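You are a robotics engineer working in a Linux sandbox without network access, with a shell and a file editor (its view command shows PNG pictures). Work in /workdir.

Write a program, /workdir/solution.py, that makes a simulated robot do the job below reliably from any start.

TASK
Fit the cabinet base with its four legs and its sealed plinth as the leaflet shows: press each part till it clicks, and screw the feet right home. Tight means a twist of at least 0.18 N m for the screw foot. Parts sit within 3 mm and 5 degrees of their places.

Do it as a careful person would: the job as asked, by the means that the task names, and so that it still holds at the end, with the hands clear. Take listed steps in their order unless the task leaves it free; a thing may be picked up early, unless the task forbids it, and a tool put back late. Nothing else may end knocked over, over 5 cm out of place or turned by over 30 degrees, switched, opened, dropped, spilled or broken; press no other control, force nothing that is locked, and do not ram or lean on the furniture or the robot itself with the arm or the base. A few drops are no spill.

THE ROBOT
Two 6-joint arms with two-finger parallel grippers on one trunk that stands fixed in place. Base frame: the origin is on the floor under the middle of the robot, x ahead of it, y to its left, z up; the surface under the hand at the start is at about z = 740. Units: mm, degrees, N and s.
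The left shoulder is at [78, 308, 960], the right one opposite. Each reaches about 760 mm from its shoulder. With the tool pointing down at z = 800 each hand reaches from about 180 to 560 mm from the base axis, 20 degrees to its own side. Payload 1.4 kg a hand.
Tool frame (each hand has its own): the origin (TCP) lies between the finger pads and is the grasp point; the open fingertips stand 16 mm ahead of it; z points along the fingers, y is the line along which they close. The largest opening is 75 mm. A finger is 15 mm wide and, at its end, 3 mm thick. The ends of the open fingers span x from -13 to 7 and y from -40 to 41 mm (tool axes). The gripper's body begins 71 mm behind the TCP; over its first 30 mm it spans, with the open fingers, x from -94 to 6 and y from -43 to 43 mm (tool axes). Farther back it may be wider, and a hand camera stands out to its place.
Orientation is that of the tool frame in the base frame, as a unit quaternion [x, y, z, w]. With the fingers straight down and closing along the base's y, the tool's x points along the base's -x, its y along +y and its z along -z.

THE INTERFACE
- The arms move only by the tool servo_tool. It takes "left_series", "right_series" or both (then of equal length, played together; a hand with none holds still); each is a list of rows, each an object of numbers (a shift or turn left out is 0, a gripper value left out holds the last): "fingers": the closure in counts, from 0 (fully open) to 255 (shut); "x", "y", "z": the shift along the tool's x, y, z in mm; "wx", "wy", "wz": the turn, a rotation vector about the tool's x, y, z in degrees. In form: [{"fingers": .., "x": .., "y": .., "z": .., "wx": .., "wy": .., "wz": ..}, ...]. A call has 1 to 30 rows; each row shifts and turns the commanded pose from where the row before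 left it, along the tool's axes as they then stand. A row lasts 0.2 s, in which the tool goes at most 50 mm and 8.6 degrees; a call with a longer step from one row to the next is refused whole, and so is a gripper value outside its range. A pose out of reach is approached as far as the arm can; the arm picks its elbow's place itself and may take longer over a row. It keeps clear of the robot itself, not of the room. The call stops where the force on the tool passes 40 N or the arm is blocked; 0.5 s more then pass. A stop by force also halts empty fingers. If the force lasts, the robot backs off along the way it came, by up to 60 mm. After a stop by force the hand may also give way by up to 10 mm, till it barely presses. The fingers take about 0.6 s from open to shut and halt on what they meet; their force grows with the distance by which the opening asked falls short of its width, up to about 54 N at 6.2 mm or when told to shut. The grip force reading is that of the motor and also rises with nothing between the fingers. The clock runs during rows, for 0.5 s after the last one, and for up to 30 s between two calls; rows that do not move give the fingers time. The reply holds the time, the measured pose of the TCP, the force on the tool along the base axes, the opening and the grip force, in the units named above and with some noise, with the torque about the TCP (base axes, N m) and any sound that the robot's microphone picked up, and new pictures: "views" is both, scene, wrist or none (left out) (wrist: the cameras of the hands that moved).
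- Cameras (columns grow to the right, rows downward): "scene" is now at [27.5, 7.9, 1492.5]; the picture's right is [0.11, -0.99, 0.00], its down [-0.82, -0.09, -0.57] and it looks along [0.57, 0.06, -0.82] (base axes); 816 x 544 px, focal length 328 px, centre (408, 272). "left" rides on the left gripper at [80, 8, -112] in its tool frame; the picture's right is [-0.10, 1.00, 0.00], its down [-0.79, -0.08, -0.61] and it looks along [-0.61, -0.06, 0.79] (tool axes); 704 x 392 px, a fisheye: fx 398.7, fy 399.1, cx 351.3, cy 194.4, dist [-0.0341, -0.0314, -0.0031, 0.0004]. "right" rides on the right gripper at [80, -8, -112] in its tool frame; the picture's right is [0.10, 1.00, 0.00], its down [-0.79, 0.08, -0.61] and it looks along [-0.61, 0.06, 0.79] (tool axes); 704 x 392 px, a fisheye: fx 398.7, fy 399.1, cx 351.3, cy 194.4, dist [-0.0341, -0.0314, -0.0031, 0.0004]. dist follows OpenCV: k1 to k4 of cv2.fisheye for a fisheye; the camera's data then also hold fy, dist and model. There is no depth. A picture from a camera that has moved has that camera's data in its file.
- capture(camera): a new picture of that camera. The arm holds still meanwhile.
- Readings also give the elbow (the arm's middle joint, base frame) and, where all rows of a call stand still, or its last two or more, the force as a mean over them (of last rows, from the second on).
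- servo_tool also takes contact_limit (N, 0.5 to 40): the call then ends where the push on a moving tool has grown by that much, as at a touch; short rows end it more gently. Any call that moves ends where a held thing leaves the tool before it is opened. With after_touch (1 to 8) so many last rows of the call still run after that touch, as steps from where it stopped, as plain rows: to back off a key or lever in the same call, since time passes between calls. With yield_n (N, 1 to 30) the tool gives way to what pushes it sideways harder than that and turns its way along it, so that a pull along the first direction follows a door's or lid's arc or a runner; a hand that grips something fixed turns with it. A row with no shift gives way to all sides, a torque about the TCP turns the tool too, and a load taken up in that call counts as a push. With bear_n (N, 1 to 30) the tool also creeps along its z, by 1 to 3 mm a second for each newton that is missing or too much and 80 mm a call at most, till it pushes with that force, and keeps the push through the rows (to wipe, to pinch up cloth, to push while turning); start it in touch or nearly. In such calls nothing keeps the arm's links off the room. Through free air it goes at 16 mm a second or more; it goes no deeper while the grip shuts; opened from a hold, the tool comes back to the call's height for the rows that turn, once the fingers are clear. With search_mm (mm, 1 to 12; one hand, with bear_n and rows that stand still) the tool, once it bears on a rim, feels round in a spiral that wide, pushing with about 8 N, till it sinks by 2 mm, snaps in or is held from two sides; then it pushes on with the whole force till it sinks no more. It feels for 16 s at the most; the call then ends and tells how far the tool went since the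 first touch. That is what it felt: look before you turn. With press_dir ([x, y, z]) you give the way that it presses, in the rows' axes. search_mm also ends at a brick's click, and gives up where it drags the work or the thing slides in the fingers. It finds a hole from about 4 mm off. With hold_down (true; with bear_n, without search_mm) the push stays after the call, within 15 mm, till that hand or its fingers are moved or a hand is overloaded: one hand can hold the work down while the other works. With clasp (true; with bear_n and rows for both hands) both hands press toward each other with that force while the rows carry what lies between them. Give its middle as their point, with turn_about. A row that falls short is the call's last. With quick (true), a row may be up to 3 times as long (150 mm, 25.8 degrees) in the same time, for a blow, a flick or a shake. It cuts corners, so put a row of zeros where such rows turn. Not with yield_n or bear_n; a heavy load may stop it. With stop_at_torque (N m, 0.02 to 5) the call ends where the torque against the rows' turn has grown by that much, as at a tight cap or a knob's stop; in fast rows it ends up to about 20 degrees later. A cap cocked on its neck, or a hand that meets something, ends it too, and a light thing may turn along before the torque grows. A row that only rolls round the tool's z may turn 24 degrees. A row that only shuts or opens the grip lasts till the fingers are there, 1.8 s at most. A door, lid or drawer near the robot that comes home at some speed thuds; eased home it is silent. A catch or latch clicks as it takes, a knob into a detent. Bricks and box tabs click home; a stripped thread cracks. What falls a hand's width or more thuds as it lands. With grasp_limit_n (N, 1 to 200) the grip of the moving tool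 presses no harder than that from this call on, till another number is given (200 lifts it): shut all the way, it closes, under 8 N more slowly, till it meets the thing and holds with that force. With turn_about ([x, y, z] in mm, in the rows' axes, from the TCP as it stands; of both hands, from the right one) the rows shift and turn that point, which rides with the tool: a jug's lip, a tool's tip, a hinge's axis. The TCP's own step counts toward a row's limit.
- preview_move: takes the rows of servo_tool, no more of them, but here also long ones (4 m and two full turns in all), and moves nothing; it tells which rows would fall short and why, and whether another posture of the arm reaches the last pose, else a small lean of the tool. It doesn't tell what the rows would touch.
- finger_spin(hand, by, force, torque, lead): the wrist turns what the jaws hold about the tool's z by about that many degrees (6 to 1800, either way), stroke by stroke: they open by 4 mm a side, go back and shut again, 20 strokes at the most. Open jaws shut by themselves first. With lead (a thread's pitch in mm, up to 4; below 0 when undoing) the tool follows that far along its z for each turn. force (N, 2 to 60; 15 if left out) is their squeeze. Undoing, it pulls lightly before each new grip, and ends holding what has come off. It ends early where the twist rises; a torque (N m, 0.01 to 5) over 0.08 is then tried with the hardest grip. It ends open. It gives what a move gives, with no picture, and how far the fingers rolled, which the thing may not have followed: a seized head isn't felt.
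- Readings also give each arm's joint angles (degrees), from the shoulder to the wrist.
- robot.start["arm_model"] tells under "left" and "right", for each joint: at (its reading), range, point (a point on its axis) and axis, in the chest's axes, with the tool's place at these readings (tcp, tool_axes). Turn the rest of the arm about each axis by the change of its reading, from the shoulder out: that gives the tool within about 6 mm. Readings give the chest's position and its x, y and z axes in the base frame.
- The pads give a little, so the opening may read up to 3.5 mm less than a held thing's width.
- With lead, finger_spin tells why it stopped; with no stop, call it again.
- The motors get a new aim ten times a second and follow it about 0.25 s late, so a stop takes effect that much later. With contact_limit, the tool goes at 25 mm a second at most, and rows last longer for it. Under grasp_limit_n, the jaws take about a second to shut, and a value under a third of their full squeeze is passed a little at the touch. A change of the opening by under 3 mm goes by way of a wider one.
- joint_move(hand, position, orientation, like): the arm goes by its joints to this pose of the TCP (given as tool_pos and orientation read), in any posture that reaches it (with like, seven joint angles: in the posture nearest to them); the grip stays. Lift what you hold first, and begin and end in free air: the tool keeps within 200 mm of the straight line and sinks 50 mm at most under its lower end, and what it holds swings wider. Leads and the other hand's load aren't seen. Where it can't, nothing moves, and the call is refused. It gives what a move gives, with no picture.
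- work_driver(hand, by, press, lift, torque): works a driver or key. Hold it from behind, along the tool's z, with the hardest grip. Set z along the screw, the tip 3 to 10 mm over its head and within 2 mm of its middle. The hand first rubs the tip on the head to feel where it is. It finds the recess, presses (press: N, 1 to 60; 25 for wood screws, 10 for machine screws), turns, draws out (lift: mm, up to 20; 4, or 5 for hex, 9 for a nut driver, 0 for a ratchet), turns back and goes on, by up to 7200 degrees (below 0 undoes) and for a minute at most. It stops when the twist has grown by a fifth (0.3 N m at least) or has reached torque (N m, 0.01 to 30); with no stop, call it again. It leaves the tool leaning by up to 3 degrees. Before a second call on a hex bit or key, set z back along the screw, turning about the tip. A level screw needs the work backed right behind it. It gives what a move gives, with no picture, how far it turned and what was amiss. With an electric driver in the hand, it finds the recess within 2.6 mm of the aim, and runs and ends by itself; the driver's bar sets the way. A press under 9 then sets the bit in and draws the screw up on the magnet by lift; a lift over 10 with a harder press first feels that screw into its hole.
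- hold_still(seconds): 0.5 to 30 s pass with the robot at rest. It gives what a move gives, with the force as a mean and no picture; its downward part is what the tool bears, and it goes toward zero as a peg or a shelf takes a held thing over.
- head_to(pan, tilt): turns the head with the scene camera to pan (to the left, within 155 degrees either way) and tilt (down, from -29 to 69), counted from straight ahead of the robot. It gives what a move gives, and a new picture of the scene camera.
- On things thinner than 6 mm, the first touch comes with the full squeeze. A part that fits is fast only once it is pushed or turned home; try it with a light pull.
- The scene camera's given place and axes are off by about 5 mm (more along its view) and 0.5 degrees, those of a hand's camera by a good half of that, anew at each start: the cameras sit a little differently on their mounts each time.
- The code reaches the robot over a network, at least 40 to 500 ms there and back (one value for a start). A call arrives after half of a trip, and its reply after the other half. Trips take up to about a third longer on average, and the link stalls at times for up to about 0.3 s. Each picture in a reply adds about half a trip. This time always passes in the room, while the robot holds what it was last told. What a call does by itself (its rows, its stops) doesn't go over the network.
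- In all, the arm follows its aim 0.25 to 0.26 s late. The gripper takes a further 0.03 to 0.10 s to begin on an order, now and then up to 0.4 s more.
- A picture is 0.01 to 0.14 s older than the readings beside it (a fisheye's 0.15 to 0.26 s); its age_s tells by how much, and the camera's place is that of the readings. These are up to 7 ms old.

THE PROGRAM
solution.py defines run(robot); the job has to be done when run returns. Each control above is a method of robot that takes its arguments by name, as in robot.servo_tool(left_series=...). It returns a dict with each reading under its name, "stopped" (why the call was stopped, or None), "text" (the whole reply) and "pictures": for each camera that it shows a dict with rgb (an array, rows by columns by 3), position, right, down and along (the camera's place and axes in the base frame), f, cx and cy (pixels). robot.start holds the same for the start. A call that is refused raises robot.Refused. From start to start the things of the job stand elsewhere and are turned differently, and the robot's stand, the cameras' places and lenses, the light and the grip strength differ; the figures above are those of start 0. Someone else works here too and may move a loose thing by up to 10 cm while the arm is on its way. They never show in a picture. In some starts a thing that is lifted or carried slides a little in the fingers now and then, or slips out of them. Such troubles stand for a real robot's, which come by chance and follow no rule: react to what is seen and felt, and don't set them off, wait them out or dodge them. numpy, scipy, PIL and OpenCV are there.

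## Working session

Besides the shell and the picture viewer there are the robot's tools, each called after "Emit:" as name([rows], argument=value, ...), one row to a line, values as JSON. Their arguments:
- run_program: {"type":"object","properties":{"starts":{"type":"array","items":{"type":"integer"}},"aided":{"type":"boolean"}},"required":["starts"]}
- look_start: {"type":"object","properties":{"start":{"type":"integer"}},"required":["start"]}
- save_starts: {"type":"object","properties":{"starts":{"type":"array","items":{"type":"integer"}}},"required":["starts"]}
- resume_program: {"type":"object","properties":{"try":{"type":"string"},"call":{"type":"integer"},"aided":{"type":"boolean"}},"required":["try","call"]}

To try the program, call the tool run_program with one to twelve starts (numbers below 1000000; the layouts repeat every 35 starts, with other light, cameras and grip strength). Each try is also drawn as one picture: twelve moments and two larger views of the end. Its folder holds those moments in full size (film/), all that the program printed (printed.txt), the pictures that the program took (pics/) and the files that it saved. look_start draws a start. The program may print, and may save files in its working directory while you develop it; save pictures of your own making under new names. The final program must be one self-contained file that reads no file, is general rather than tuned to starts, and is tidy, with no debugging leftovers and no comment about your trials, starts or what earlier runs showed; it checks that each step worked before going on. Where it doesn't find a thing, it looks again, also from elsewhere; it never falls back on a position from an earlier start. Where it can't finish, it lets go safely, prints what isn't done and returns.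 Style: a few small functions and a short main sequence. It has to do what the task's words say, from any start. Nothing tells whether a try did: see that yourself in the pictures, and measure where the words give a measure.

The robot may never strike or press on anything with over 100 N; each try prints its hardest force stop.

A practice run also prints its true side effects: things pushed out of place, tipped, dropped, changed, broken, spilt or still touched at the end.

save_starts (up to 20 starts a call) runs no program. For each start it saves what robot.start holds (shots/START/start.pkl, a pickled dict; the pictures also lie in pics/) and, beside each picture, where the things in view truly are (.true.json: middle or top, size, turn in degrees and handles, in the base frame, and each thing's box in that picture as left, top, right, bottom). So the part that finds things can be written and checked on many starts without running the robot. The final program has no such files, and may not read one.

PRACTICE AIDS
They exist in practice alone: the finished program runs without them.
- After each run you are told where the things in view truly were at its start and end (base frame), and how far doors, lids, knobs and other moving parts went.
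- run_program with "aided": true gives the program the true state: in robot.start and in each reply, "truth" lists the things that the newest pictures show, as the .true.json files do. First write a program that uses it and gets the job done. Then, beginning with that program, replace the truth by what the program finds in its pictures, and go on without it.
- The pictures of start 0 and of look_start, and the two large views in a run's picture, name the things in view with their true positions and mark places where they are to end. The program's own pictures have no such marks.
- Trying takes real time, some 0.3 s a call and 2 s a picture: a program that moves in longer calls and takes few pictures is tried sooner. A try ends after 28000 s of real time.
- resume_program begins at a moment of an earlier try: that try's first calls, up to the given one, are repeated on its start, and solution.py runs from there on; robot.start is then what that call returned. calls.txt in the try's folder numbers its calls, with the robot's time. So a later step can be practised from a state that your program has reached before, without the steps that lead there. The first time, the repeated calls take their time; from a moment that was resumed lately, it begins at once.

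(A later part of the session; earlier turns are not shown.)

View /tmp/m0.png

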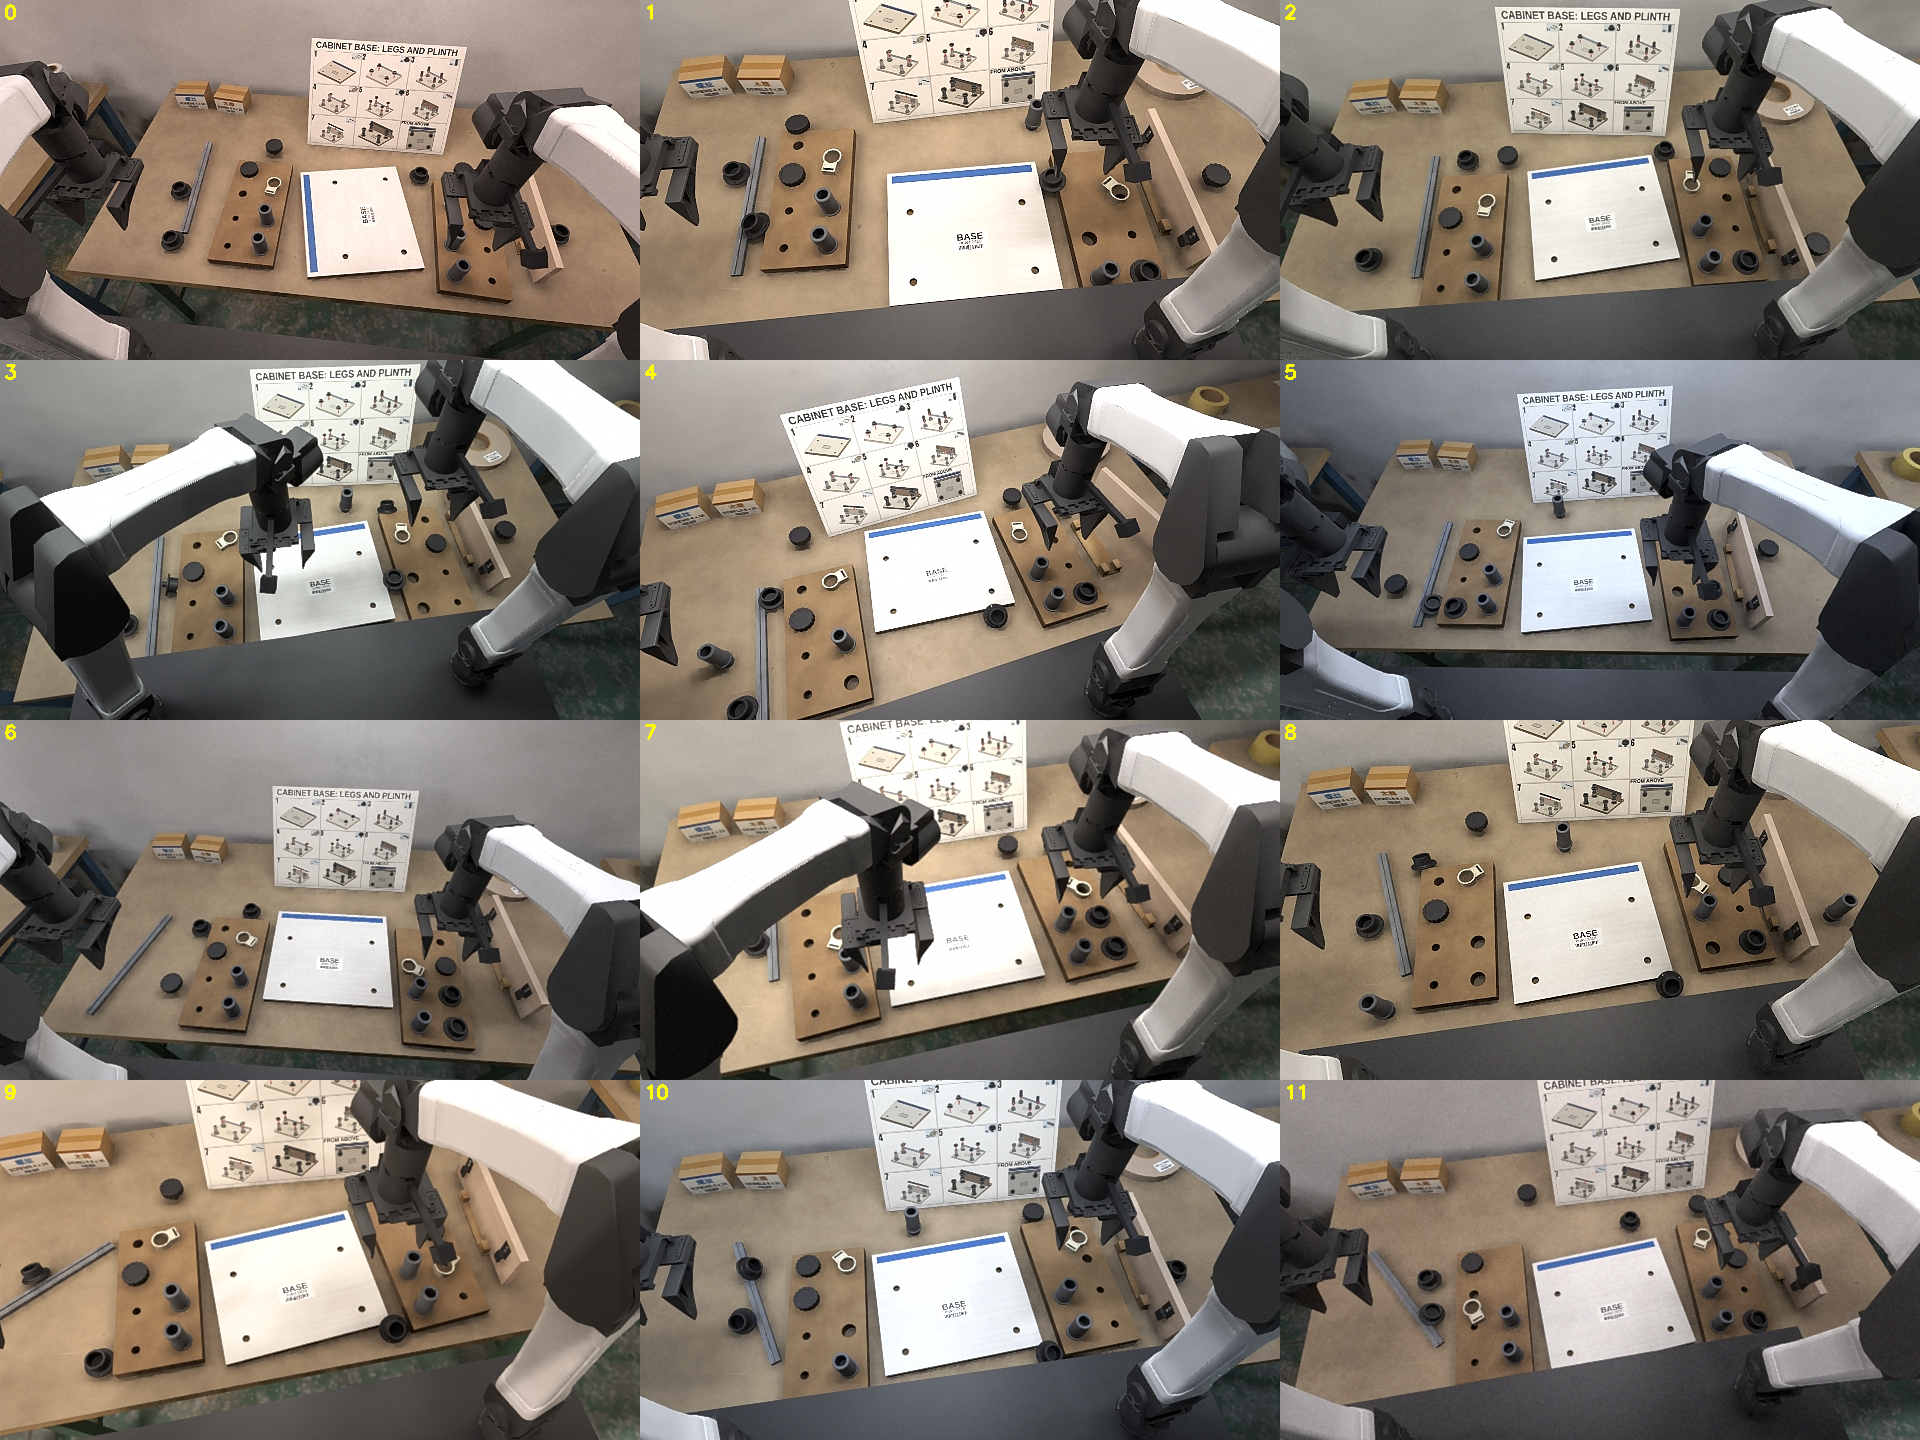

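View /tmp/m1.png

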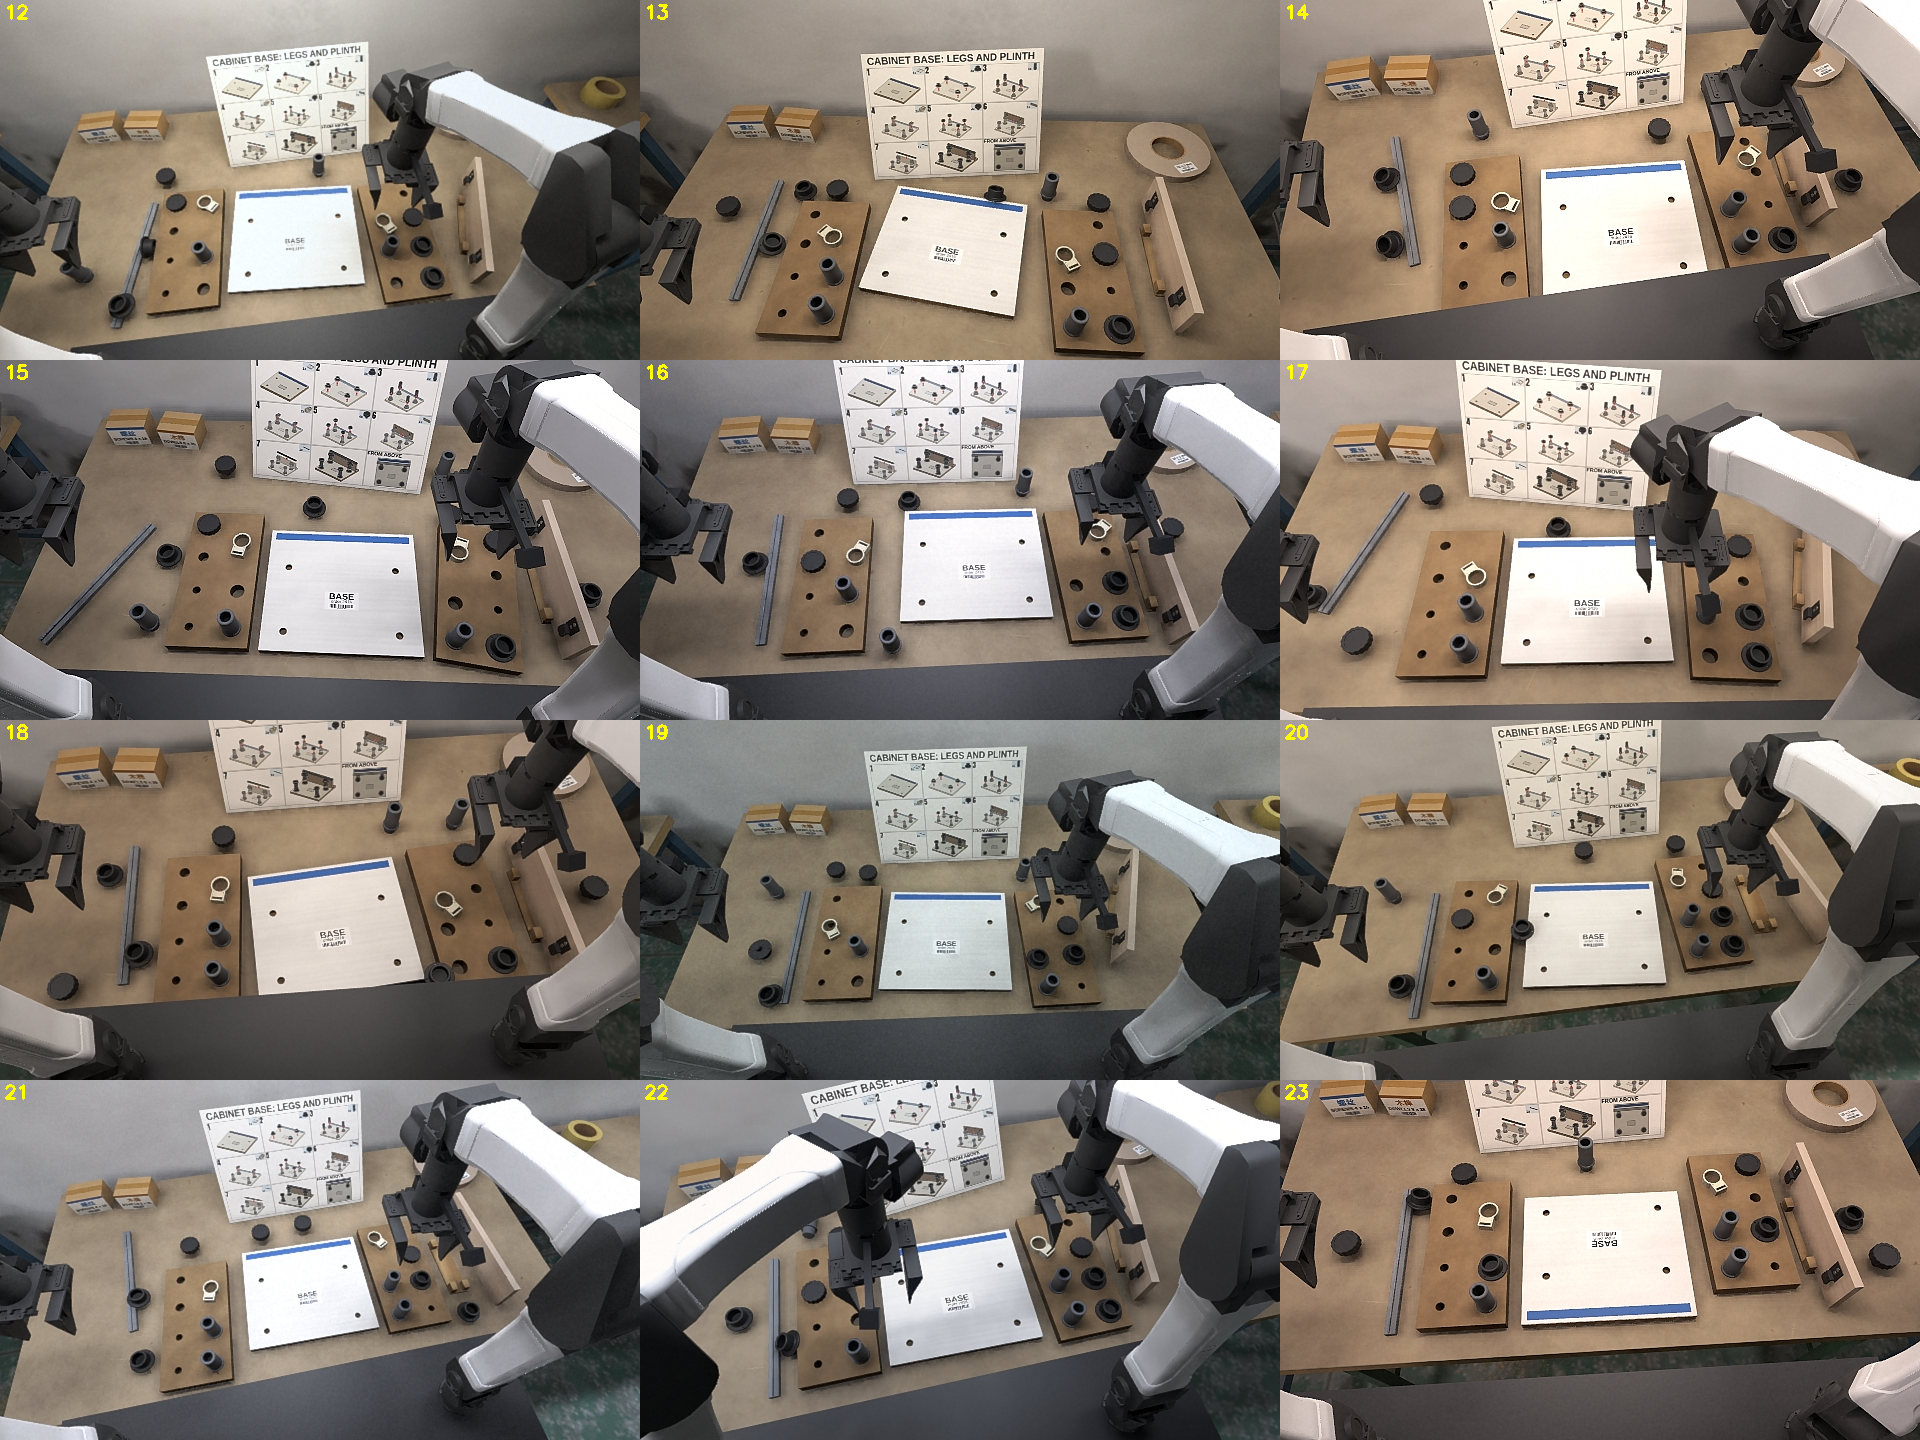

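View /tmp/m2.png

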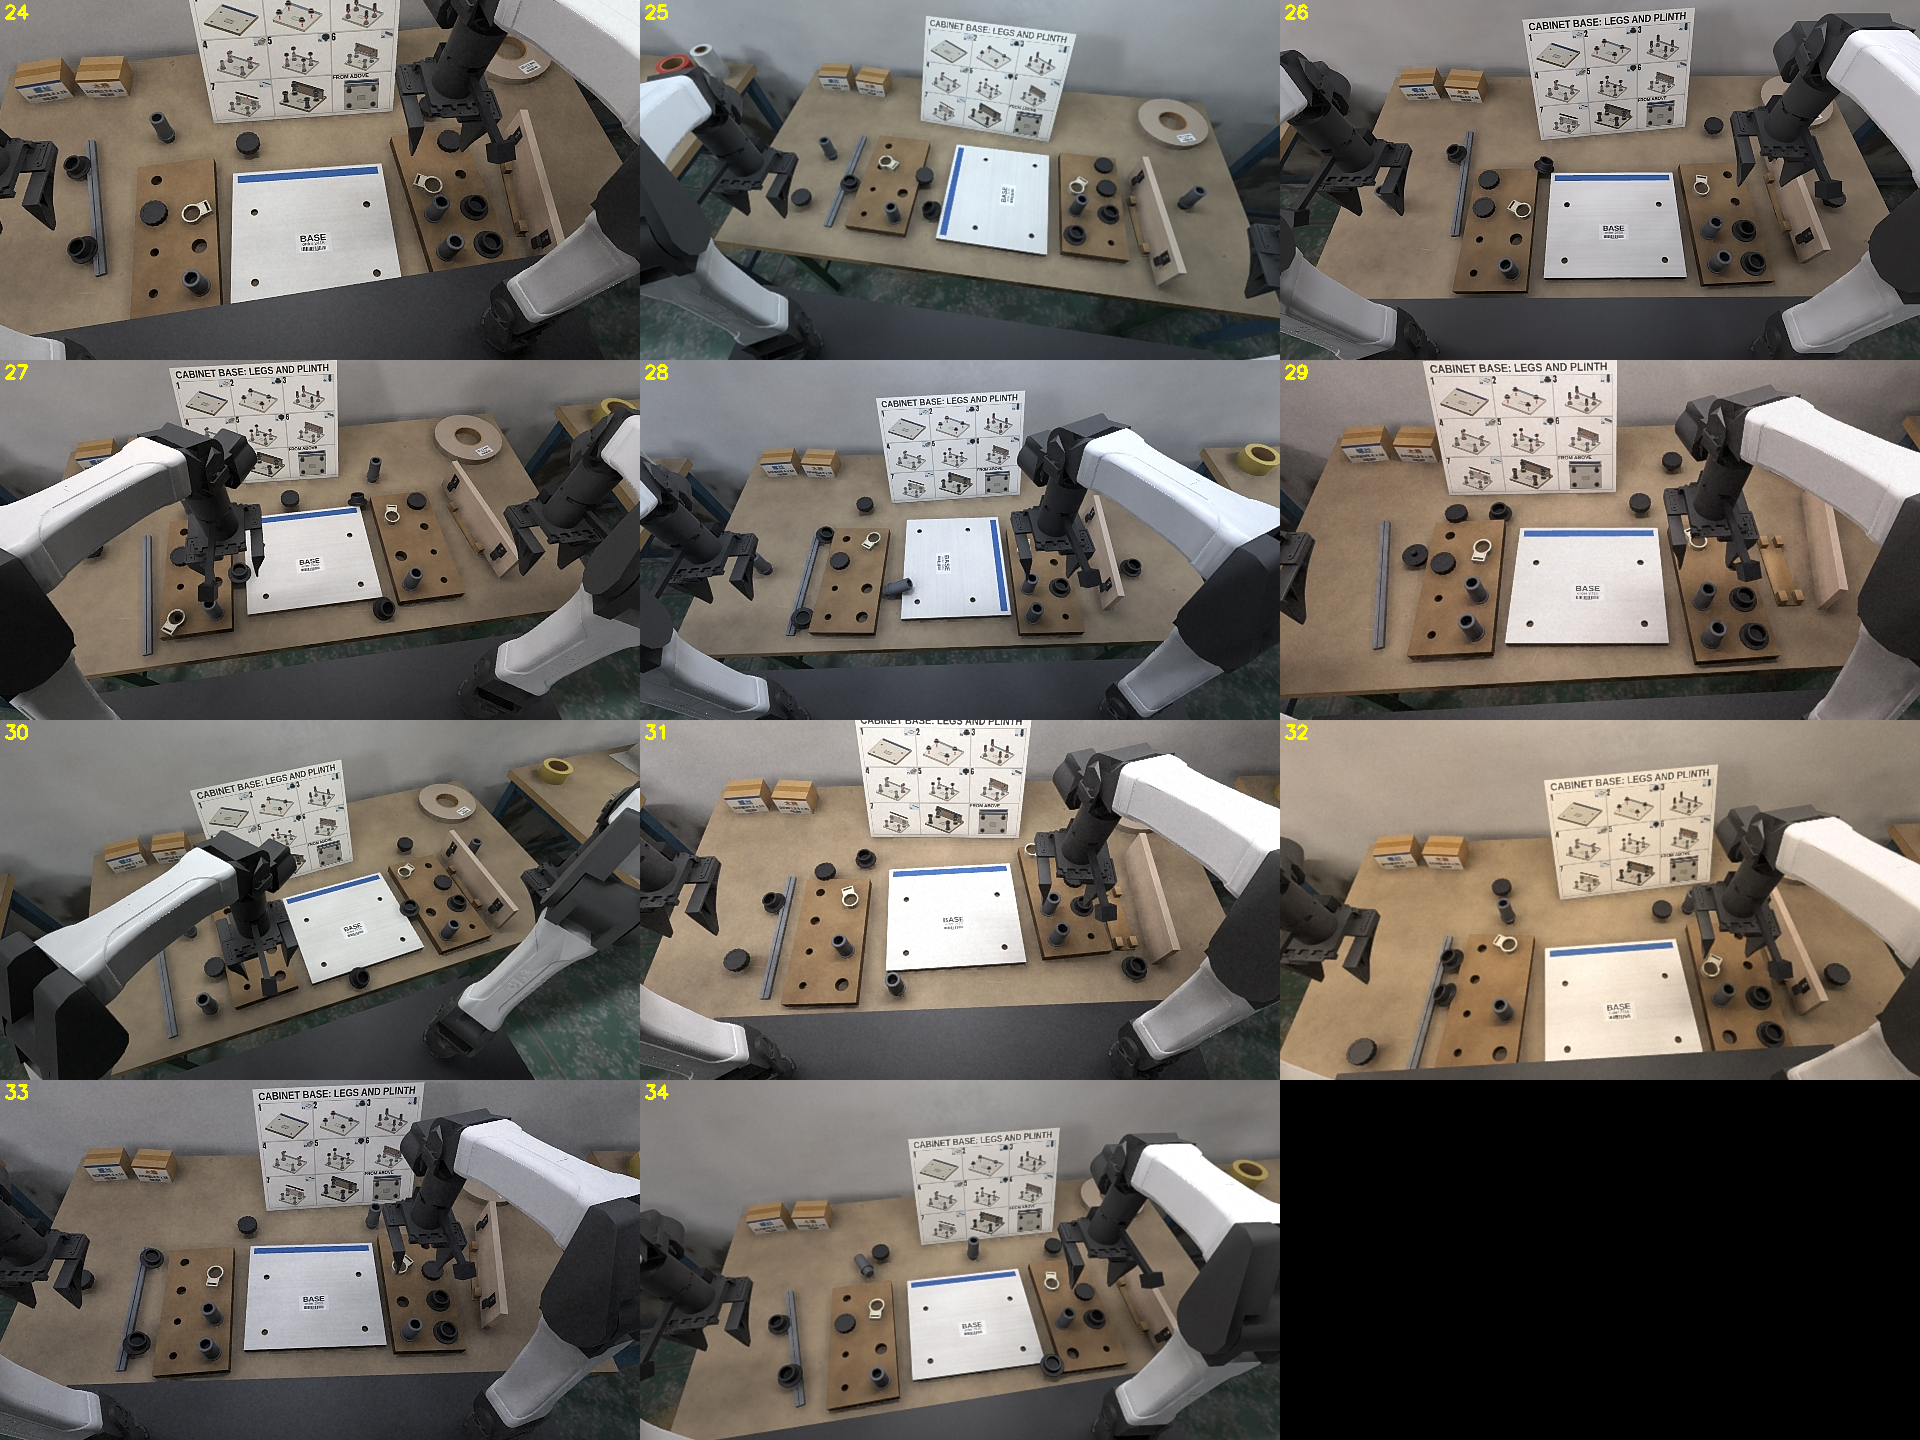

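```bash
cd /workdir; cat > dev/truth.py <<'E'
import json,pickle
def truth(k):
    th={}
    for c in ['scene','left','right']:
        for t in json.load(open(f'/workdir/shots/{k}/pics/000_{c}.true.json'))['things']:
            th[(t['name'],tuple(t['centre']))]=t
    return list(th.values())
E
python3 -c "
import sys; sys.path.insert(0,'dev')
from truth import *
for n in ['cabinet base panel','plinth board','leg socket','screw foot']:
  print(n)
  for k in range(35):
    print(k,*[' '.join(str(int(x)) for x in t['centre']+[t['yaw'],t['tilt']])+';' for t in truth(k) if t['name']==n],end='\n' if n in ('leg socket','screw foot') else ' | ')
  print()
for n in ['leg tube','plinth clip']:
  print(n,[(k,t['centre'],t['tilt']) for k in range(35) for t in truth(k) if t['name']==n and (t['tilt']>0 or t['centre'][2] not in (773,786))])
print(set((t['name'],tuple(t['size'])) for k in range(35) for t in truth(k)))
print(set(kk for k in range(35) for t in truth(k) for kk in t))
"
```

```text
cabinet base panel
0 502 -48 749 11 0; | 1 328 -54 749 -90 0; | 2 377 -26 749 -85 0; | 3 329 -52 749 -88 0; | 4 461 -109 749 -95 0; | 5 426 54 749 -83 0; | 6 477 3 749 -90 0; | 7 426 -96 749 -90 0; | 8 364 -41 749 -87 0; | 9 420 -44 749 -86 0; | 10 353 -39 749 -87 0; | 11 320 -94 749 -86 0; | 12 395 9 749 -93 0; | 13 504 50 749 -99 0; | 14 311 -101 749 -94 0; | 15 373 -37 749 -91 0; | 16 420 -64 749 -91 0; | 17 398 10 749 -90 0; | 18 321 -41 749 -85 0; | 19 389 13 749 -93 0; | 20 412 -43 749 -95 0; | 21 397 -66 749 -91 0; | 22 380 -87 749 -91 0; | 23 422 -43 749 90 0; | 24 309 -42 749 -94 0; | 25 517 -25 749 -1 0; | 26 369 -45 749 -90 0; | 27 455 -50 749 -90 0; | 28 463 -6 749 -180 0; | 29 436 5 749 -93 0; | 30 432 -265 749 -89 0; | 31 420 -10 749 -89 0; | 32 308 -64 749 -88 0; | 33 392 -18 749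 -90 0; | 34 385 -101 749 -91 0; | 
plinth board
0 524 -476 792 179 0; | 1 363 -456 792 -178 0; | 2 335 -416 792 -178 0; | 3 392 -455 792 -178 0; | 4 414 -647 786 11 0; | 5 445 -360 792 180 0; | 6 490 -455 792 -176 0; | 7 436 -535 792 -173 0; | 8 386 -465 792 177 0; | 9 491 -475 792 177 0; | 10 357 -457 792 -180 0; | 11 385 -521 792 -177 0; | 12 371 -443 792 163 0; | 13 486 -401 792 177 0; | 14 409 -502 792 175 0; | 15 398 -465 792 -179 0; | 16 369 -451 792 -180 0; | 17 443 -449 792 164 0; | 18 342 -464 792 -178 0; | 19 453 -456 792 160 0; | 20 473 -564 786 9 0; | 21 416 -550 786 2 0; | 22 432 -503 792 168 0; | 23 444 -446 792 -177 0; | 24 315 -480 792 171 0; | 25 475 -410 792 -175 0; | 26 422 -474 792 -179 0; | 27 488 -493 792 -172 0; | 28 472 -405 792 175 0; | 29 503 -519 786 -13 0; | 30 445 -660 792 180 0; | 31 431 -492 786 -4 0; | 32 409 -458 792 -179 0; | 33 444 -447 792 168 0; | 34 364 -552 792 178 0; | 
leg socket
0 534 442 757 -15 0; 502 -561 757 -85 0; 380 410 757 -25 0; 660 -224 757 -136 0;
1 373 367 765 -156 16; 197 -369 771 -90 0; 505 429 757 140 0; 413 -239 770 171 11;
2 297 493 757 -142 0; 228 -334 771 -90 0; 551 302 757 -81 0; 541 -210 757 80 0;
3 267 418 757 -122 0; 291 -235 769 -175 10; 353 318 764 -63 115; 508 -271 760 -55 32;
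4 491 275 758 154 9; 275 -415 771 -90 0; 259 338 757 133 0; 289 -201 758 54 27;
5 325 365 771 -90 0; 302 -279 771 -87 0; 339 429 758 76 26; 382 -274 771 -87 0;
6 543 379 757 103 0; 289 -293 771 -92 0; 613 246 757 149 0; 369 -295 771 -92 0;
7 583 361 757 -73 0; 310 -417 771 -88 0; 488 336 757 -58 0; 390 -414 771 -88 0;
8 430 410 757 -140 0; 276 -383 771 -89 0; 575 304 760 17 32; 211 -195 758 -105 27;
9 318 334 757 -41 0; 276 -217 758 104 27; 535 475 758 51 27; 604 -230 760 60 32;
10 360 402 758 -83 27; 348 -539 757 10 0; 483 394 766 4 54; 201 -216 758 -173 16;
11 447 324 757 -69 0; 210 -405 771 -94 0; 357 311 758 -13 27; 535 -190 757 23 0;
12 259 409 768 130 0; 237 -301 771 -89 0; 396 372 768 -178 91; 317 -299 771 -89 0;
13 488 443 758 163 27; 319 -281 771 -90 0; 643 414 757 -91 0; 645 -54 758 -90 27;
14 488 383 758 -40 11; 225 -415 771 -90 0; 332 362 758 34 27; 340 -615 757 -150 0;
15 442 346 757 179 0; 251 -340 771 -98 0; 586 29 757 -18 0; 375 -548 757 -13 0;
16 437 428 757 58 0; 265 -368 771 -89 0; 594 84 757 6 0; 345 -367 771 -89 0;
17 401 567 757 -76 0; 260 -302 771 -93 0; 566 74 757 127 0; 340 -306 771 -93 0;
18 289 348 757 0 0; 219 -366 771 -85 0; 478 433 757 162 0; 196 -237 770 51 11;
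19 251 435 758 -93 1; 315 -212 771 -111 0; 370 488 757 -43 180; 323 -304 771 -89 0;
20 429 126 768 30 8; 324 -360 771 -89 0; 324 397 757 37 0; 404 -359 771 -89 0;
21 456 367 758 -121 11; 251 -460 757 -46 0; 285 348 757 -176 0; 355 -365 771 -90 0;
22 415 381 757 -22 0; 259 -395 771 -90 0; 335 275 760 -13 32; 339 -395 771 -90 0;
23 398 173 771 102 0; 473 -547 757 -77 0; 573 333 758 73 27; 449 -363 771 -89 0;
24 531 437 758 3 10; 220 -373 771 -89 0; 337 406 758 139 10; 300 -371 771 -89 0;
25 441 146 758 16 27; 412 -229 771 112 0; 495 390 758 -109 12; 485 -318 771 -90 0;
26 574 379 758 179 11; 256 -356 771 -88 0; 531 134 760 -149 32; 336 -353 771 -88 0;
27 627 175 760 -34 31; 285 -207 758 -61 27; 423 123 768 74 8; 613 -209 758 15 27;
28 312 380 758 -16 27; 434 -500 757 79 0; 573 372 758 145 27; 372 -283 771 -91 0;
29 519 386 757 -24 180; 289 -313 771 -89 0; 633 209 757 13 0; 369 -311 771 -89 0;
30 266 -227 758 -83 27; 417 -442 769 141 9; 594 231 758 -4 27; 387 -580 771 -89 0;
31 596 220 757 -3 0; 262 -420 757 177 0; 467 438 758 151 10; 420 -328 771 -86 0;
32 338 319 760 -177 32; 208 -372 771 -90 0; 424 318 765 -11 15; 288 -373 771 -90 0;
33 275 379 758 126 27; 275 -315 771 -90 0; 500 392 758 130 27; 355 -315 771 -90 0;
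34 299 343 768 73 0; 231 -269 768 138 8; 445 395 758 -135 0; 330 -415 771 -91 0;

screw foot
0 615 263 762 89 0; 511 -373 762 -93 0; 716 210 759 154 0; 680 -346 759 89 0;
1 477 301 762 -92 0; 388 -581 759 68 0; 609 302 760 2 9; 626 -347 759 -168 0;
2 377 316 762 -91 0; 256 -500 759 -31 0; 547 194 759 163 0; 468 -333 762 -90 0;
3 377 257 762 -92 0; 372 -366 762 -88 0; 648 257 759 -2 0; 388 -562 759 -69 0;
4 406 207 762 -92 0; 529 -480 758 160 52; 641 194 759 128 0; 601 -369 759 -88 0;
5 485 365 762 -90 0; 462 -270 762 -87 0; 388 534 759 -179 0; 509 -452 759 -9 0;
6 458 307 762 -91 0; 449 -298 762 -92 0; 359 397 759 -89 0; 657 -272 759 -105 0;
7 671 118 759 96 0; 637 -274 759 -14 0; 716 197 759 31 0; 613 -388 760 24 6;
8 435 265 762 -90 0; 436 -381 762 -89 0; 673 180 759 -44 0; 577 -391 760 -172 6;
9 485 265 762 -90 0; 474 -356 762 -86 0; 701 190 759 -113 0; 669 -382 759 15 0;
10 385 265 762 -90 0; 540 -260 760 175 6; 465 265 762 -90 0; 543 -373 760 147 7;
11 663 69 759 -43 0; 370 -416 762 -94 0; 465 215 762 -90 0; 549 -378 759 161 0;
12 612 356 759 -72 0; 397 -298 762 -89 0; 515 315 762 -90 0; 602 -342 759 148 0;
13 578 574 759 -117 0; 479 -282 762 -90 0; 640 329 759 171 0; 618 -293 760 -107 7;
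14 385 215 762 -90 0; 525 -229 759 13 0; 465 215 762 -90 0; 627 -384 759 156 0;
15 701 257 759 -157 0; 562 -286 760 -161 7; 515 265 762 -90 0; 489 -375 762 -98 0;
16 424 290 762 -90 0; 478 -533 759 -95 0; 600 231 759 -164 0; 556 -356 761 68 5;
17 301 439 759 -93 0; 698 -228 759 -17 0; 657 371 759 -176 0; 500 -315 762 -93 0;
18 550 182 759 -106 0; 359 -595 759 -38 0; 227 477 759 0 0; 458 -346 762 -85 0;
19 614 330 759 129 0; 403 -303 762 -89 0; 599 235 759 63 0; 644 -287 759 29 0;
20 471 268 762 -95 0; 484 -357 762 -89 0; 654 -45 759 -5 0; 649 -302 759 -96 0;
21 587 231 759 70 0; 435 -365 762 -90 0; 593 32 759 -25 0; 603 -93 759 -52 0;
22 435 215 762 -90 0; 419 -394 762 -90 0; 572 152 760 -83 7; 564 -358 758 146 52;
23 468 459 759 123 0; 374 -575 759 126 0; 623 242 760 140 7; 609 -361 762 -89 0;
24 385 265 762 -90 0; 564 -354 759 91 0; 525 68 759 -154 0; 460 -368 762 -89 0;
25 424 501 759 104 0; 565 -319 762 -90 0; 540 184 760 5 9; 645 -320 762 -90 0;
26 398 270 762 -90 0; 424 -595 759 -5 0; 478 270 762 -90 0; 660 -338 759 115 0;
27 485 265 762 -90 0; 635 -22 759 -2 0; 543 493 759 178 0; 575 -366 762 -90 0;
28 470 309 762 -92 0; 683 -331 759 -171 0; 679 267 759 -95 0; 532 -285 762 -91 0;
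29 485 315 762 -90 0; 634 -128 759 160 0; 623 307 760 -154 7; 772 -226 759 -69 0;
30 488 56 762 -88 0; 467 -579 762 -89 0; 403 115 760 173 6; 653 -547 759 -120 0;
31 545 316 760 8 7; 499 -323 762 -86 0; 309 480 759 -16 0; 597 -381 758 34 51;
32 221 458 759 21 0; 332 -567 759 -32 0; 632 220 759 97 0; 535 -198 759 175 0;
33 433 540 759 138 0; 435 -315 762 -90 0; 591 153 759 64 0; 568 -332 760 -130 9;
34 411 219 762 -89 0; 410 -416 762 -91 0; 635 127 759 -171 0; 581 -386 759 86 0;

leg tube [(1, [574.0, -230.0, 779.0], 0), (3, [225.0, -567.0, 779.0], 0), (3, [534.0, -157.0, 779.0], 0), (4, [373.0, 376.0, 779.0], 0), (5, [643.0, 132.0, 779.0], 0), (8, [241.0, 359.0, 779.0], 0), (8, [319.0, -586.0, 779.0], 0), (8, [587.0, -24.0, 779.0], 0), (10, [548.0, 27.0, 779.0], 0), (12, [345.0, 517.0, 779.0], 0), (12, [590.0, -76.0, 779.0], 0), (13, [656.0, -182.0, 779.0], 0), (14, [585.0, 178.0, 779.0], 0), (15, [284.0, 348.0, 779.0], 0), (15, [704.0, -289.0, 779.0], 0), (16, [234.0, 112.0, 779.0], 0), (16, [620.0, -203.0, 779.0], 0), (17, [586.0, -248.0, 779.0], 0), (18, [560.0, -347.0, 779.0], 0), (18, [561.0, -200.0, 779.0], 0), (19, [549.0, 491.0, 779.0], 0), (19, [583.0, -211.0, 779.0], 0), (20, [570.0, 455.0, 779.0], 0), (22, [639.0, 224.0, 758.0], 93), (23, [651.0, -18.0, 779.0], 0), (24, [587.0, 248.0, 779.0], 0), (25, [558.0, -534.0, 779.0], 0), (25, [592.0, 483.0, 779.0], 0), (26, [423.0, 503.0, 779.0], 0), (27, [643.0, 250.0, 779.0], 0), (27, [699.0, -273.0, 779.0], 0), (28, [385.0, 146.0, 769.0], 63), (28, [462.0, 521.0, 779.0], 0), (30, [539.0, 169.0, 779.0], 0), (30, [309.0, 144.0, 779.0], 0), (30, [554.0, -735.0, 779.0], 0), (31, [236.0, 119.0, 779.0], 0), (32, [542.0, 197.0, 779.0], 0), (32, [546.0, -272.0, 779.0], 0), (33, [604.0, -187.0, 779.0], 0), (34, [598.0, -145.0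, 779.0], 0), (34, [600.0, 178.0, 758.0], 93)]
plinth clip []
{('leg socket', (56.0, 56.0, 35.0)), ('plinth clip', (40.0, 57.0, 16.0)), ('plinth board', (320.0, 26.0, 92.0)), ('screw foot', (52.0, 52.0, 38.0)), ('leg tube', (38.0, 38.0, 78.0)), ('cabinet base panel', (320.0, 280.0, 18.0))}
{'name', 'box', 'yaw', 'size', 'foot_top_z', 'centre', 'tilt'}
```

```bash
cd /workdir; cat > dev/kin.py <<'E'
import numpy as np
from scipy.spatial.transform import Rotation as Rot
def pose(R,p):
    T=np.eye(4); T[:3,:3]=R; T[:3,3]=p; return T
def rot(v):
    return Rot.from_rotvec(np.radians(v)).as_matrix()
class Kin:
    def __init__(s,m,chest=(0,0,960)):
        idx=[0,1,3,4,5,6]
        s.at=np.array(m['at'])[idx]; s.range=np.array(m['range'])[idx]
        s.point=np.array(m['point'])[idx]+chest; s.axis=np.array(m['axis'])[idx]
        s.axis/=np.linalg.norm(s.axis,axis=1)[:,None]
        s.T0=pose(Rot.from_matrix(np.array(m['tool_axes']).T).as_matrix(),np.array(m['tcp'])+chest)
    def fk(s,q,jac=False):
        T=np.eye(4); P=[];A=[]
        for i in range(6):
            P.append(T[:3,:3]@s.point[i]+T[:3,3]); A.append(T[:3,:3]@s.axis[i])
            R=rot(s.axis[i]*(q[i]-s.at[i])); T=T@pose(R,s.point[i]-R@s.point[i])
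        T=T@s.T0
        if not jac: return T
        P=np.array(P);A=np.array(A)
        return T,np.vstack([np.cross(A,T[:3,3]-P).T,A.T*200]),P,A
    def ik(s,G,q):
        q=np.array(q,float)
        for it in range(60):
            T,J,_,_=s.fk(q,True)
            e=np.r_[G[:3,3]-T[:3,3],200*Rot.from_matrix(G[:3,:3]@T[:3,:3].T).as_rotvec()]
            if np.linalg.norm(e)<.1: break
            d=np.degrees(np.linalg.solve(J.T@J+100*np.eye(6),J.T@e))
            d*=min(1,25/np.abs(d).max())
            q=np.clip(q+d,s.range[:,0],s.range[:,1])
        return q,np.linalg.norm(e)
E
python3 -c "
import sys; sys.path.insert(0,'dev')
from kin import *
import pickle
np.set_printoptions(precision=2,suppress=True,linewidth=200)
s=pickle.load(open('shots/0/start.pkl','rb'))
for h in ['left','right']:
  K=Kin(s['arm_model'][h])
  T,J,P,A=K.fk([0,0,90,0,90,0],True); print(h);print(T);print(P);print(A)
  for k in [1,3,13,30]:
    s2=pickle.load(open(f'shots/{k}/start.pkl','rb'))
    q=np.array(s2[h+'_joint angles'])[[0,1,3,4,5,6]]
    T=K.fk(q); print(q,T[:3,3]-s2[h+'_tool_pos'],np.degrees((Rot.from_matrix(T[:3,:3])*Rot.from_quat(s2[h+'_orientation']).inv()).as_rotvec()))
for k in range(35):
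    s2=pickle.load(open(f'shots/{k}/start.pkl','rb'))
    p=s2['pictures']
    print(k,s2['left_tool_pos'],s2['right_tool_pos'],p['scene']['position'],p['scene']['f'],p['left']['f'],p['right']['f'],p['left']['cx'],p['left']['dist'][0])
"
```

```text
left
[[  -0.      0.      1.    565.36]
 [   0.      1.     -0.    300.  ]
 [  -1.      0.     -0.   1239.94]
 [   0.      0.      0.      1.  ]]
[[  60.    300.    919.1 ]
 [  79.98  299.96  960.  ]
 [  79.99  299.96 1224.04]
 [ 325.03  299.95 1283.99]
 [ 399.02  299.97 1323.48]
 [ 434.33  299.98 1284.  ]]
[[ 0.  0. -1.]
 [ 0.  1.  0.]
 [ 0.  1. -0.]
 [ 0.  1.  0.]
 [ 0. -0.  1.]
 [-1.  0.  0.]]
[-19.2   6.5 103.1  70.8  90.7 -18.9] [-0.09 -0.12 -0.13] [-0.04  0.04 -0.05]
[47.3 22.9 81.3 75.1 90.4 46.9] [-0.2  -0.34  0.13] [-0.01  0.03  0.06]
[-33.4   5.3 104.1  70.6  90.3 -33.1] [-0.09  0.03 -0.04] [ 0.02 -0.06 -0.05]
[51.  30.5 70.2 79.  89.4 50.6] [-0.07  0.39 -0.19] [0.08 0.05 0.05]
right
[[   0.      0.      1.    565.22]
 [   0.      1.     -0.   -299.95]
 [  -1.      0.      0.   1239.95]
 [   0.      0.      0.      1.  ]]
[[  60.   -300.    919.1 ]
 [  79.97 -299.95  960.  ]
 [  80.02 -299.98 1223.98]
 [ 324.99 -299.99 1283.97]
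 [ 398.92 -300.04 1323.42]
 [ 434.29 -300.03 1283.96]]
[[ 0.  0.  1.]
 [-0.  1.  0.]
 [-0.  1.  0.]
 [-0.  1.  0.]
 [ 0.  0. -1.]
 [ 1. -0.  0.]]
[13.3  9.5 99.  71.2 89.4 13.2] [-0.    0.4  -0.14] [ 0.08  0.07 -0.02]
[ 8.9  3.8 92.4 82.9 89.5  8.9] [-0.04  0.04  0.35] [ 0.06 -0.02  0.  ]
[-32.6   5.1  90.   84.3  90.7 -32.5] [-0.13  0.2   0.19] [-0.   -0.02  0.01]
[-62.1  20.7  84.4  74.3  90.6 -61.9] [0.1  0.09 0.1 ] [-0.01 -0.1   0.02]
0 [291.0, 419.0, 991.6] [318.2, -232.9, 989.5] [  27.5    7.9 1492.5] 327.9 398.7 398.7 351.3 -0.0341
1 [297.9, 400.2, 956.9] [323.3, -226.0, 959.3] [  18.5   -6.8 1483. ] 392.1 398.7 398.7 351.3 -0.0341
2 [298.3, 399.7, 956.6] [320.4, -229.2, 984.9] [  19.5   -4.7 1483.8] 339.7 398.7 398.7 351.3 -0.0341
3 [273.3, 23.7, 960.2] [303.6, -253.5, 1015.4] [  17.    -8.8 1482. ] 310.1 398.7 398.7 351.3 -0.0341
4 [304.5, 382.9, 955.9] [319.3, -337.8, 959.3] [  20.9  -21.8 1488.5] 344.5 398.7 398.7 351.3 -0.0341
5 [266.3, 456.9, 978.8] [309.1, -130.1, 959.7] [  22.9    0.6 1487. ] 313.2 398.7 398.7 351.3 -0.0341
6 [278.5, 443.5, 1014.2] [367.8, -220.3, 958.8] [  30.6    5.  1496. ] 313.8 398.7 398.7 351.3 -0.0341
7 [275.0, 12.8, 962.6] [342.7, -301.1, 959.0] [  21.6  -14.4 1487.2] 377.2 398.7 398.7 351.3 -0.0341
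8 [298.6, 404.1, 957.0] [307.0, -247.6, 959.1] [  17.3   -9.3 1482.2] 376.2 398.7 398.7 351.3 -0.0341
9 [293.4, 413.0, 958.4] [336.3, -206.7, 958.5] [  19.8  -12.8 1485.1] 408.2 398.7 398.7 351.3 -0.0341
10 [290.0, 416.4, 956.8] [332.3, -261.9, 959.1] [  18.6   -8.9 1483.4] 374.4 398.7 398.7 351.3 -0.0341
11 [307.9, 376.1, 955.6] [274.9, -321.0, 958.8] [  16.8  -10.9 1482.1] 337.7 398.7 398.7 351.3 -0.0341
12 [281.2, 438.9, 957.8] [338.8, -200.2, 958.7] [  23.9   -8.1 1488.5] 317.1 398.7 398.7 351.3 -0.0341
13 [262.2, 463.1, 957.9] [263.8, -460.9, 1020.4] [  31.8    3.9 1497.5] 398.7 398.7 398.7 351.3 -0.0341
14 [299.7, 399.0, 957.9] [287.1, -270.3, 1016.3] [  16.5   -9.5 1481.6] 382.7 398.7 398.7 351.3 -0.0341
15 [289.2, 418.3, 1001.5] [326.5, -222.2, 987.5] [  22.4    2.  1486.6] 383.8 398.7 398.7 351.3 -0.0341
16 [300.5, 400.8, 956.5] [343.2, -276.6, 959.2] [  21.4   -2.8 1482.7] 372.3 398.7 398.7 351.3 -0.0341
17 [271.3, 454.5, 956.7] [310.0, -124.7, 959.0] [  23.9   -1.2 1488. ] 402.5 398.7 398.7 351.3 -0.0341
18 [303.9, 392.6, 957.3] [342.0, -317.6, 958.6] [  13.6   -4.5 1478.8] 384.3 398.7 398.7 351.3 -0.0341
19 [284.1, 436.0, 1001.4] [327.4, -219.8, 959.0] [  21.4   -2.6 1485.5] 312.6 398.7 398.7 351.3 -0.0341
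20 [301.2, 398.0, 957.2] [358.3, -303.5, 958.7] [  21.5   -8.1 1486.1] 340.9 398.7 398.7 351.3 -0.0341
21 [298.4, 409.5, 959.0] [290.7, -265.8, 1009.4] [  19.2  -13.5 1484.8] 307.7 398.7 398.7 351.3 -0.0341
22 [273.0, 33.5, 981.0] [338.4, -292.9, 958.9] [  18.   -14.6 1483.9] 366.5 398.7 398.7 351.3 -0.0341
23 [294.4, 414.8, 958.8] [270.1, -578.4, 960.8] [  16.6   -3.6 1481.2] 418.2 398.7 398.7 351.3 -0.0341
24 [301.1, 390.1, 954.4] [313.9, -238.0, 999.1] [  15.7  -10.2 1481.1] 391.3 398.7 398.7 351.3 -0.0341
25 [278.3, 439.7, 958.6] [244.9, -487.2, 958.4] [  23.5   10.3 1488.3] 314.5 398.7 398.7 351.3 -0.0341
26 [299.3, 395.8, 956.2] [335.0, -296.8, 993.7] [  21.    -0.3 1485. ] 326.7 398.7 398.7 351.3 -0.0341
27 [316.3, 101.7, 959.7] [250.8, -475.3, 957.3] [  20.9   -9.7 1485.8] 333.1 398.7 398.7 351.3 -0.0341
28 [281.1, 438.3, 957.2] [287.2, -170.4, 1000.9] [  24.1   -2.3 1488.2] 305.7 398.7 398.7 351.3 -0.0341
29 [271.9, 449.7, 987.4] [347.8, -186.3, 958.5] [  25.    -3.2 1489.3] 389.0 398.7 398.7 351.3 -0.0341
30 [270.9, -17.6, 961.0] [186.5, -625.9, 960.9] [  21.2  -22.5 1489. ] 306.6 398.7 398.7 351.3 -0.0341
31 [279.6, 436.3, 981.6] [328.6, -216.3, 958.9] [  19.3   -3.2 1483.5] 333.6 398.7 398.7 351.3 -0.0341
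32 [296.8, 410.5, 956.2] [305.7, -248.2, 958.7] [  26.6   -3.4 1490.9] 345.7 398.7 398.7 351.3 -0.0341
33 [282.3, 434.9, 957.3] [335.7, -208.4, 959.5] [  20.9   -2.3 1485.1] 334.3 398.7 398.7 351.3 -0.0341
34 [306.1, 379.8, 956.5] [314.1, -323.8, 986.7] [  25.3  -10.4 1490.3] 311.6 398.7 398.7 351.3 -0.0341
```

```bash
cd /workdir; cat > dev/base0.py <<'E'
import numpy as np, cv2, pickle, time
from scipy.spatial.transform import Rotation as Rot
np.set_printoptions(precision=1,suppress=True,linewidth=200)
def pose(R,p):
    T=np.eye(4); T[:3,:3]=R; T[:3,3]=p; return T
def rot(v):
    return Rot.from_rotvec(np.radians(v)).as_matrix()
def rvec(R): return np.degrees(Rot.from_matrix(R).as_rotvec())
DOWN=np.diag([-1.,1,-1])
def ori(yaw,pitch=0,roll=0):
    return rot([0,0,yaw])@rot([0,-pitch,0])@DOWN@rot([0,0,roll])
LOG=[]
class B:
    def __init__(s,robot): s.robot=robot; s.r=robot.start
    def call(s,name,**k):
        t=time.time()
        s.r=getattr(s.robot,name)(**k)
        LOG.append((name,k,s.r))
        if s.r['stopped']: print('STOP',name,s.r['stopped'])
        return s.r
    def T(s,h): return pose(Rot.from_quat(s.r[h+'_orientation']).as_matrix(),s.r[h+'_tool_pos'])
    def rows(s,A,G,step=30,turn=7):
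        d=G[:3,3]-A[:3,3]; w=rvec(A[:3,:3].T@G[:3,:3])
        n=int(max(1,np.ceil(np.linalg.norm(d)/step),np.ceil(np.linalg.norm(w)/turn)))
        out=[];R=A[:3,:3]
        for i in range(n):
            out.append(dict(zip(['x','y','z','wx','wy','wz'],map(float,np.r_[R.T@d/n,w/n])))); R=R@rot(w/n)
        return out
    def go(s,h,p,R,step=30,**k):
        rows=s.rows(s.T(h),pose(R,p),step)
        for i in range(0,len(rows),30):
            s.call('servo_tool',**{h+'_series':rows[i:i+30]},**k)
        T=s.T(h)
        print(h,'go',np.array(p),'err',T[:3,3]-p,rvec(T[:3,:3]@R.T),'F',s.r[h+'_force'],'t',s.r['t'])
    def snap(s,c):
        return s.call('capture',camera=c)['pictures'][c]
def save():
    pickle.dump(LOG,open('log.pkl','wb'))
E
cat dev/base0.py > solution.py; cat >> solution.py <<'E'
def run(robot):
    b=B(robot)
    print([a for a in dir(robot) if not a.startswith('_')])
    b.go('right',[300,-300,1000],ori(0))
    for i in range(3):
        b.call('servo_tool',right_series=[{'x':0}]); print(b.r['right_tool_pos'],b.r['t'])
    print(b.r['text'])
    for i in range(6):
        b.call('servo_tool',right_series=[{'z':1}]); print(b.r['right_tool_pos'],b.r['right_force'],b.r['t'])
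    for i in range(6):
        b.call('servo_tool',right_series=[{'z':-1}]); print(b.r['right_tool_pos'],b.r['right_force'],b.r['t'])
    for i in range(6):
        b.call('servo_tool',right_series=[{'y':1}]); print(b.r['right_tool_pos'],b.r['right_force'],b.r['t'])
    for y,z in [(-160,960),(-60,960),(30,960),(30,880),(-60,880),(-160,880),(-160,830),(-60,830),(30,830)]:
        b.go('right',[530,y,z],ori(0,50)); b.snap('right')
    b.go('right',[400,-200,950],ori(0,20))
    # board
    b.go('right',[430,-420,860],ori(-80,10)); b.snap('right')
    b.go('right',[430,-440,880],ori(-90,0)); b.snap('right')
    b.go('right',[400,-480,880],ori(-10,0)); b.snap('right')
    b.go('right',[430,-480,880],ori(-10,-20)); b.snap('right')
    b.go('right',[220,-450,880],ori(-10,-20)); b.snap('right')
    b.go('right',[220,-420,880],ori(-90,0)); b.snap('right')
    b.go('right',[310,-400,950],ori(-90,0)); b.snap('right')
    b.go('right',[100,-600,1000],ori(-90,0))
    # left
    b.go('left',[380,180,830],ori(0,0)); b.snap('left')
    b.go('left',[370,180,830],ori(-90,10)); b.snap('left')
    b.go('left',[380,265,820],ori(0,20)); b.snap('left')
    b.go('left',[337,406,820],ori(20,0)); b.snap('left')
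    b.go('left',[265,360,800],ori(0,0)); b.snap('left')
    b.go('left',[480,390,800],ori(0,0)); b.snap('left')
    b.go('left',[490,437,810],ori(20,35)); b.snap('left')
    b.go('left',[490,300,900],ori(0,35));
    b.go('left',[540,250,820],ori(0,40)); b.snap('left')
    b.go('left',[587,248,870],ori(0,20)); b.snap('left')
    b.go('left',[490,90,870],ori(-30,40))
    b.go('left',[490,90,795],ori(-30,45)); b.snap('left')
    b.go('left',[400,200,1000],ori(0,0))
    b.go('left',[100,600,1000],ori(90,0))
    b.snap('scene')
    print(b.r['text'])
    print(b.r.get('truth'))
    save()
E
```

```text
(no output)
```

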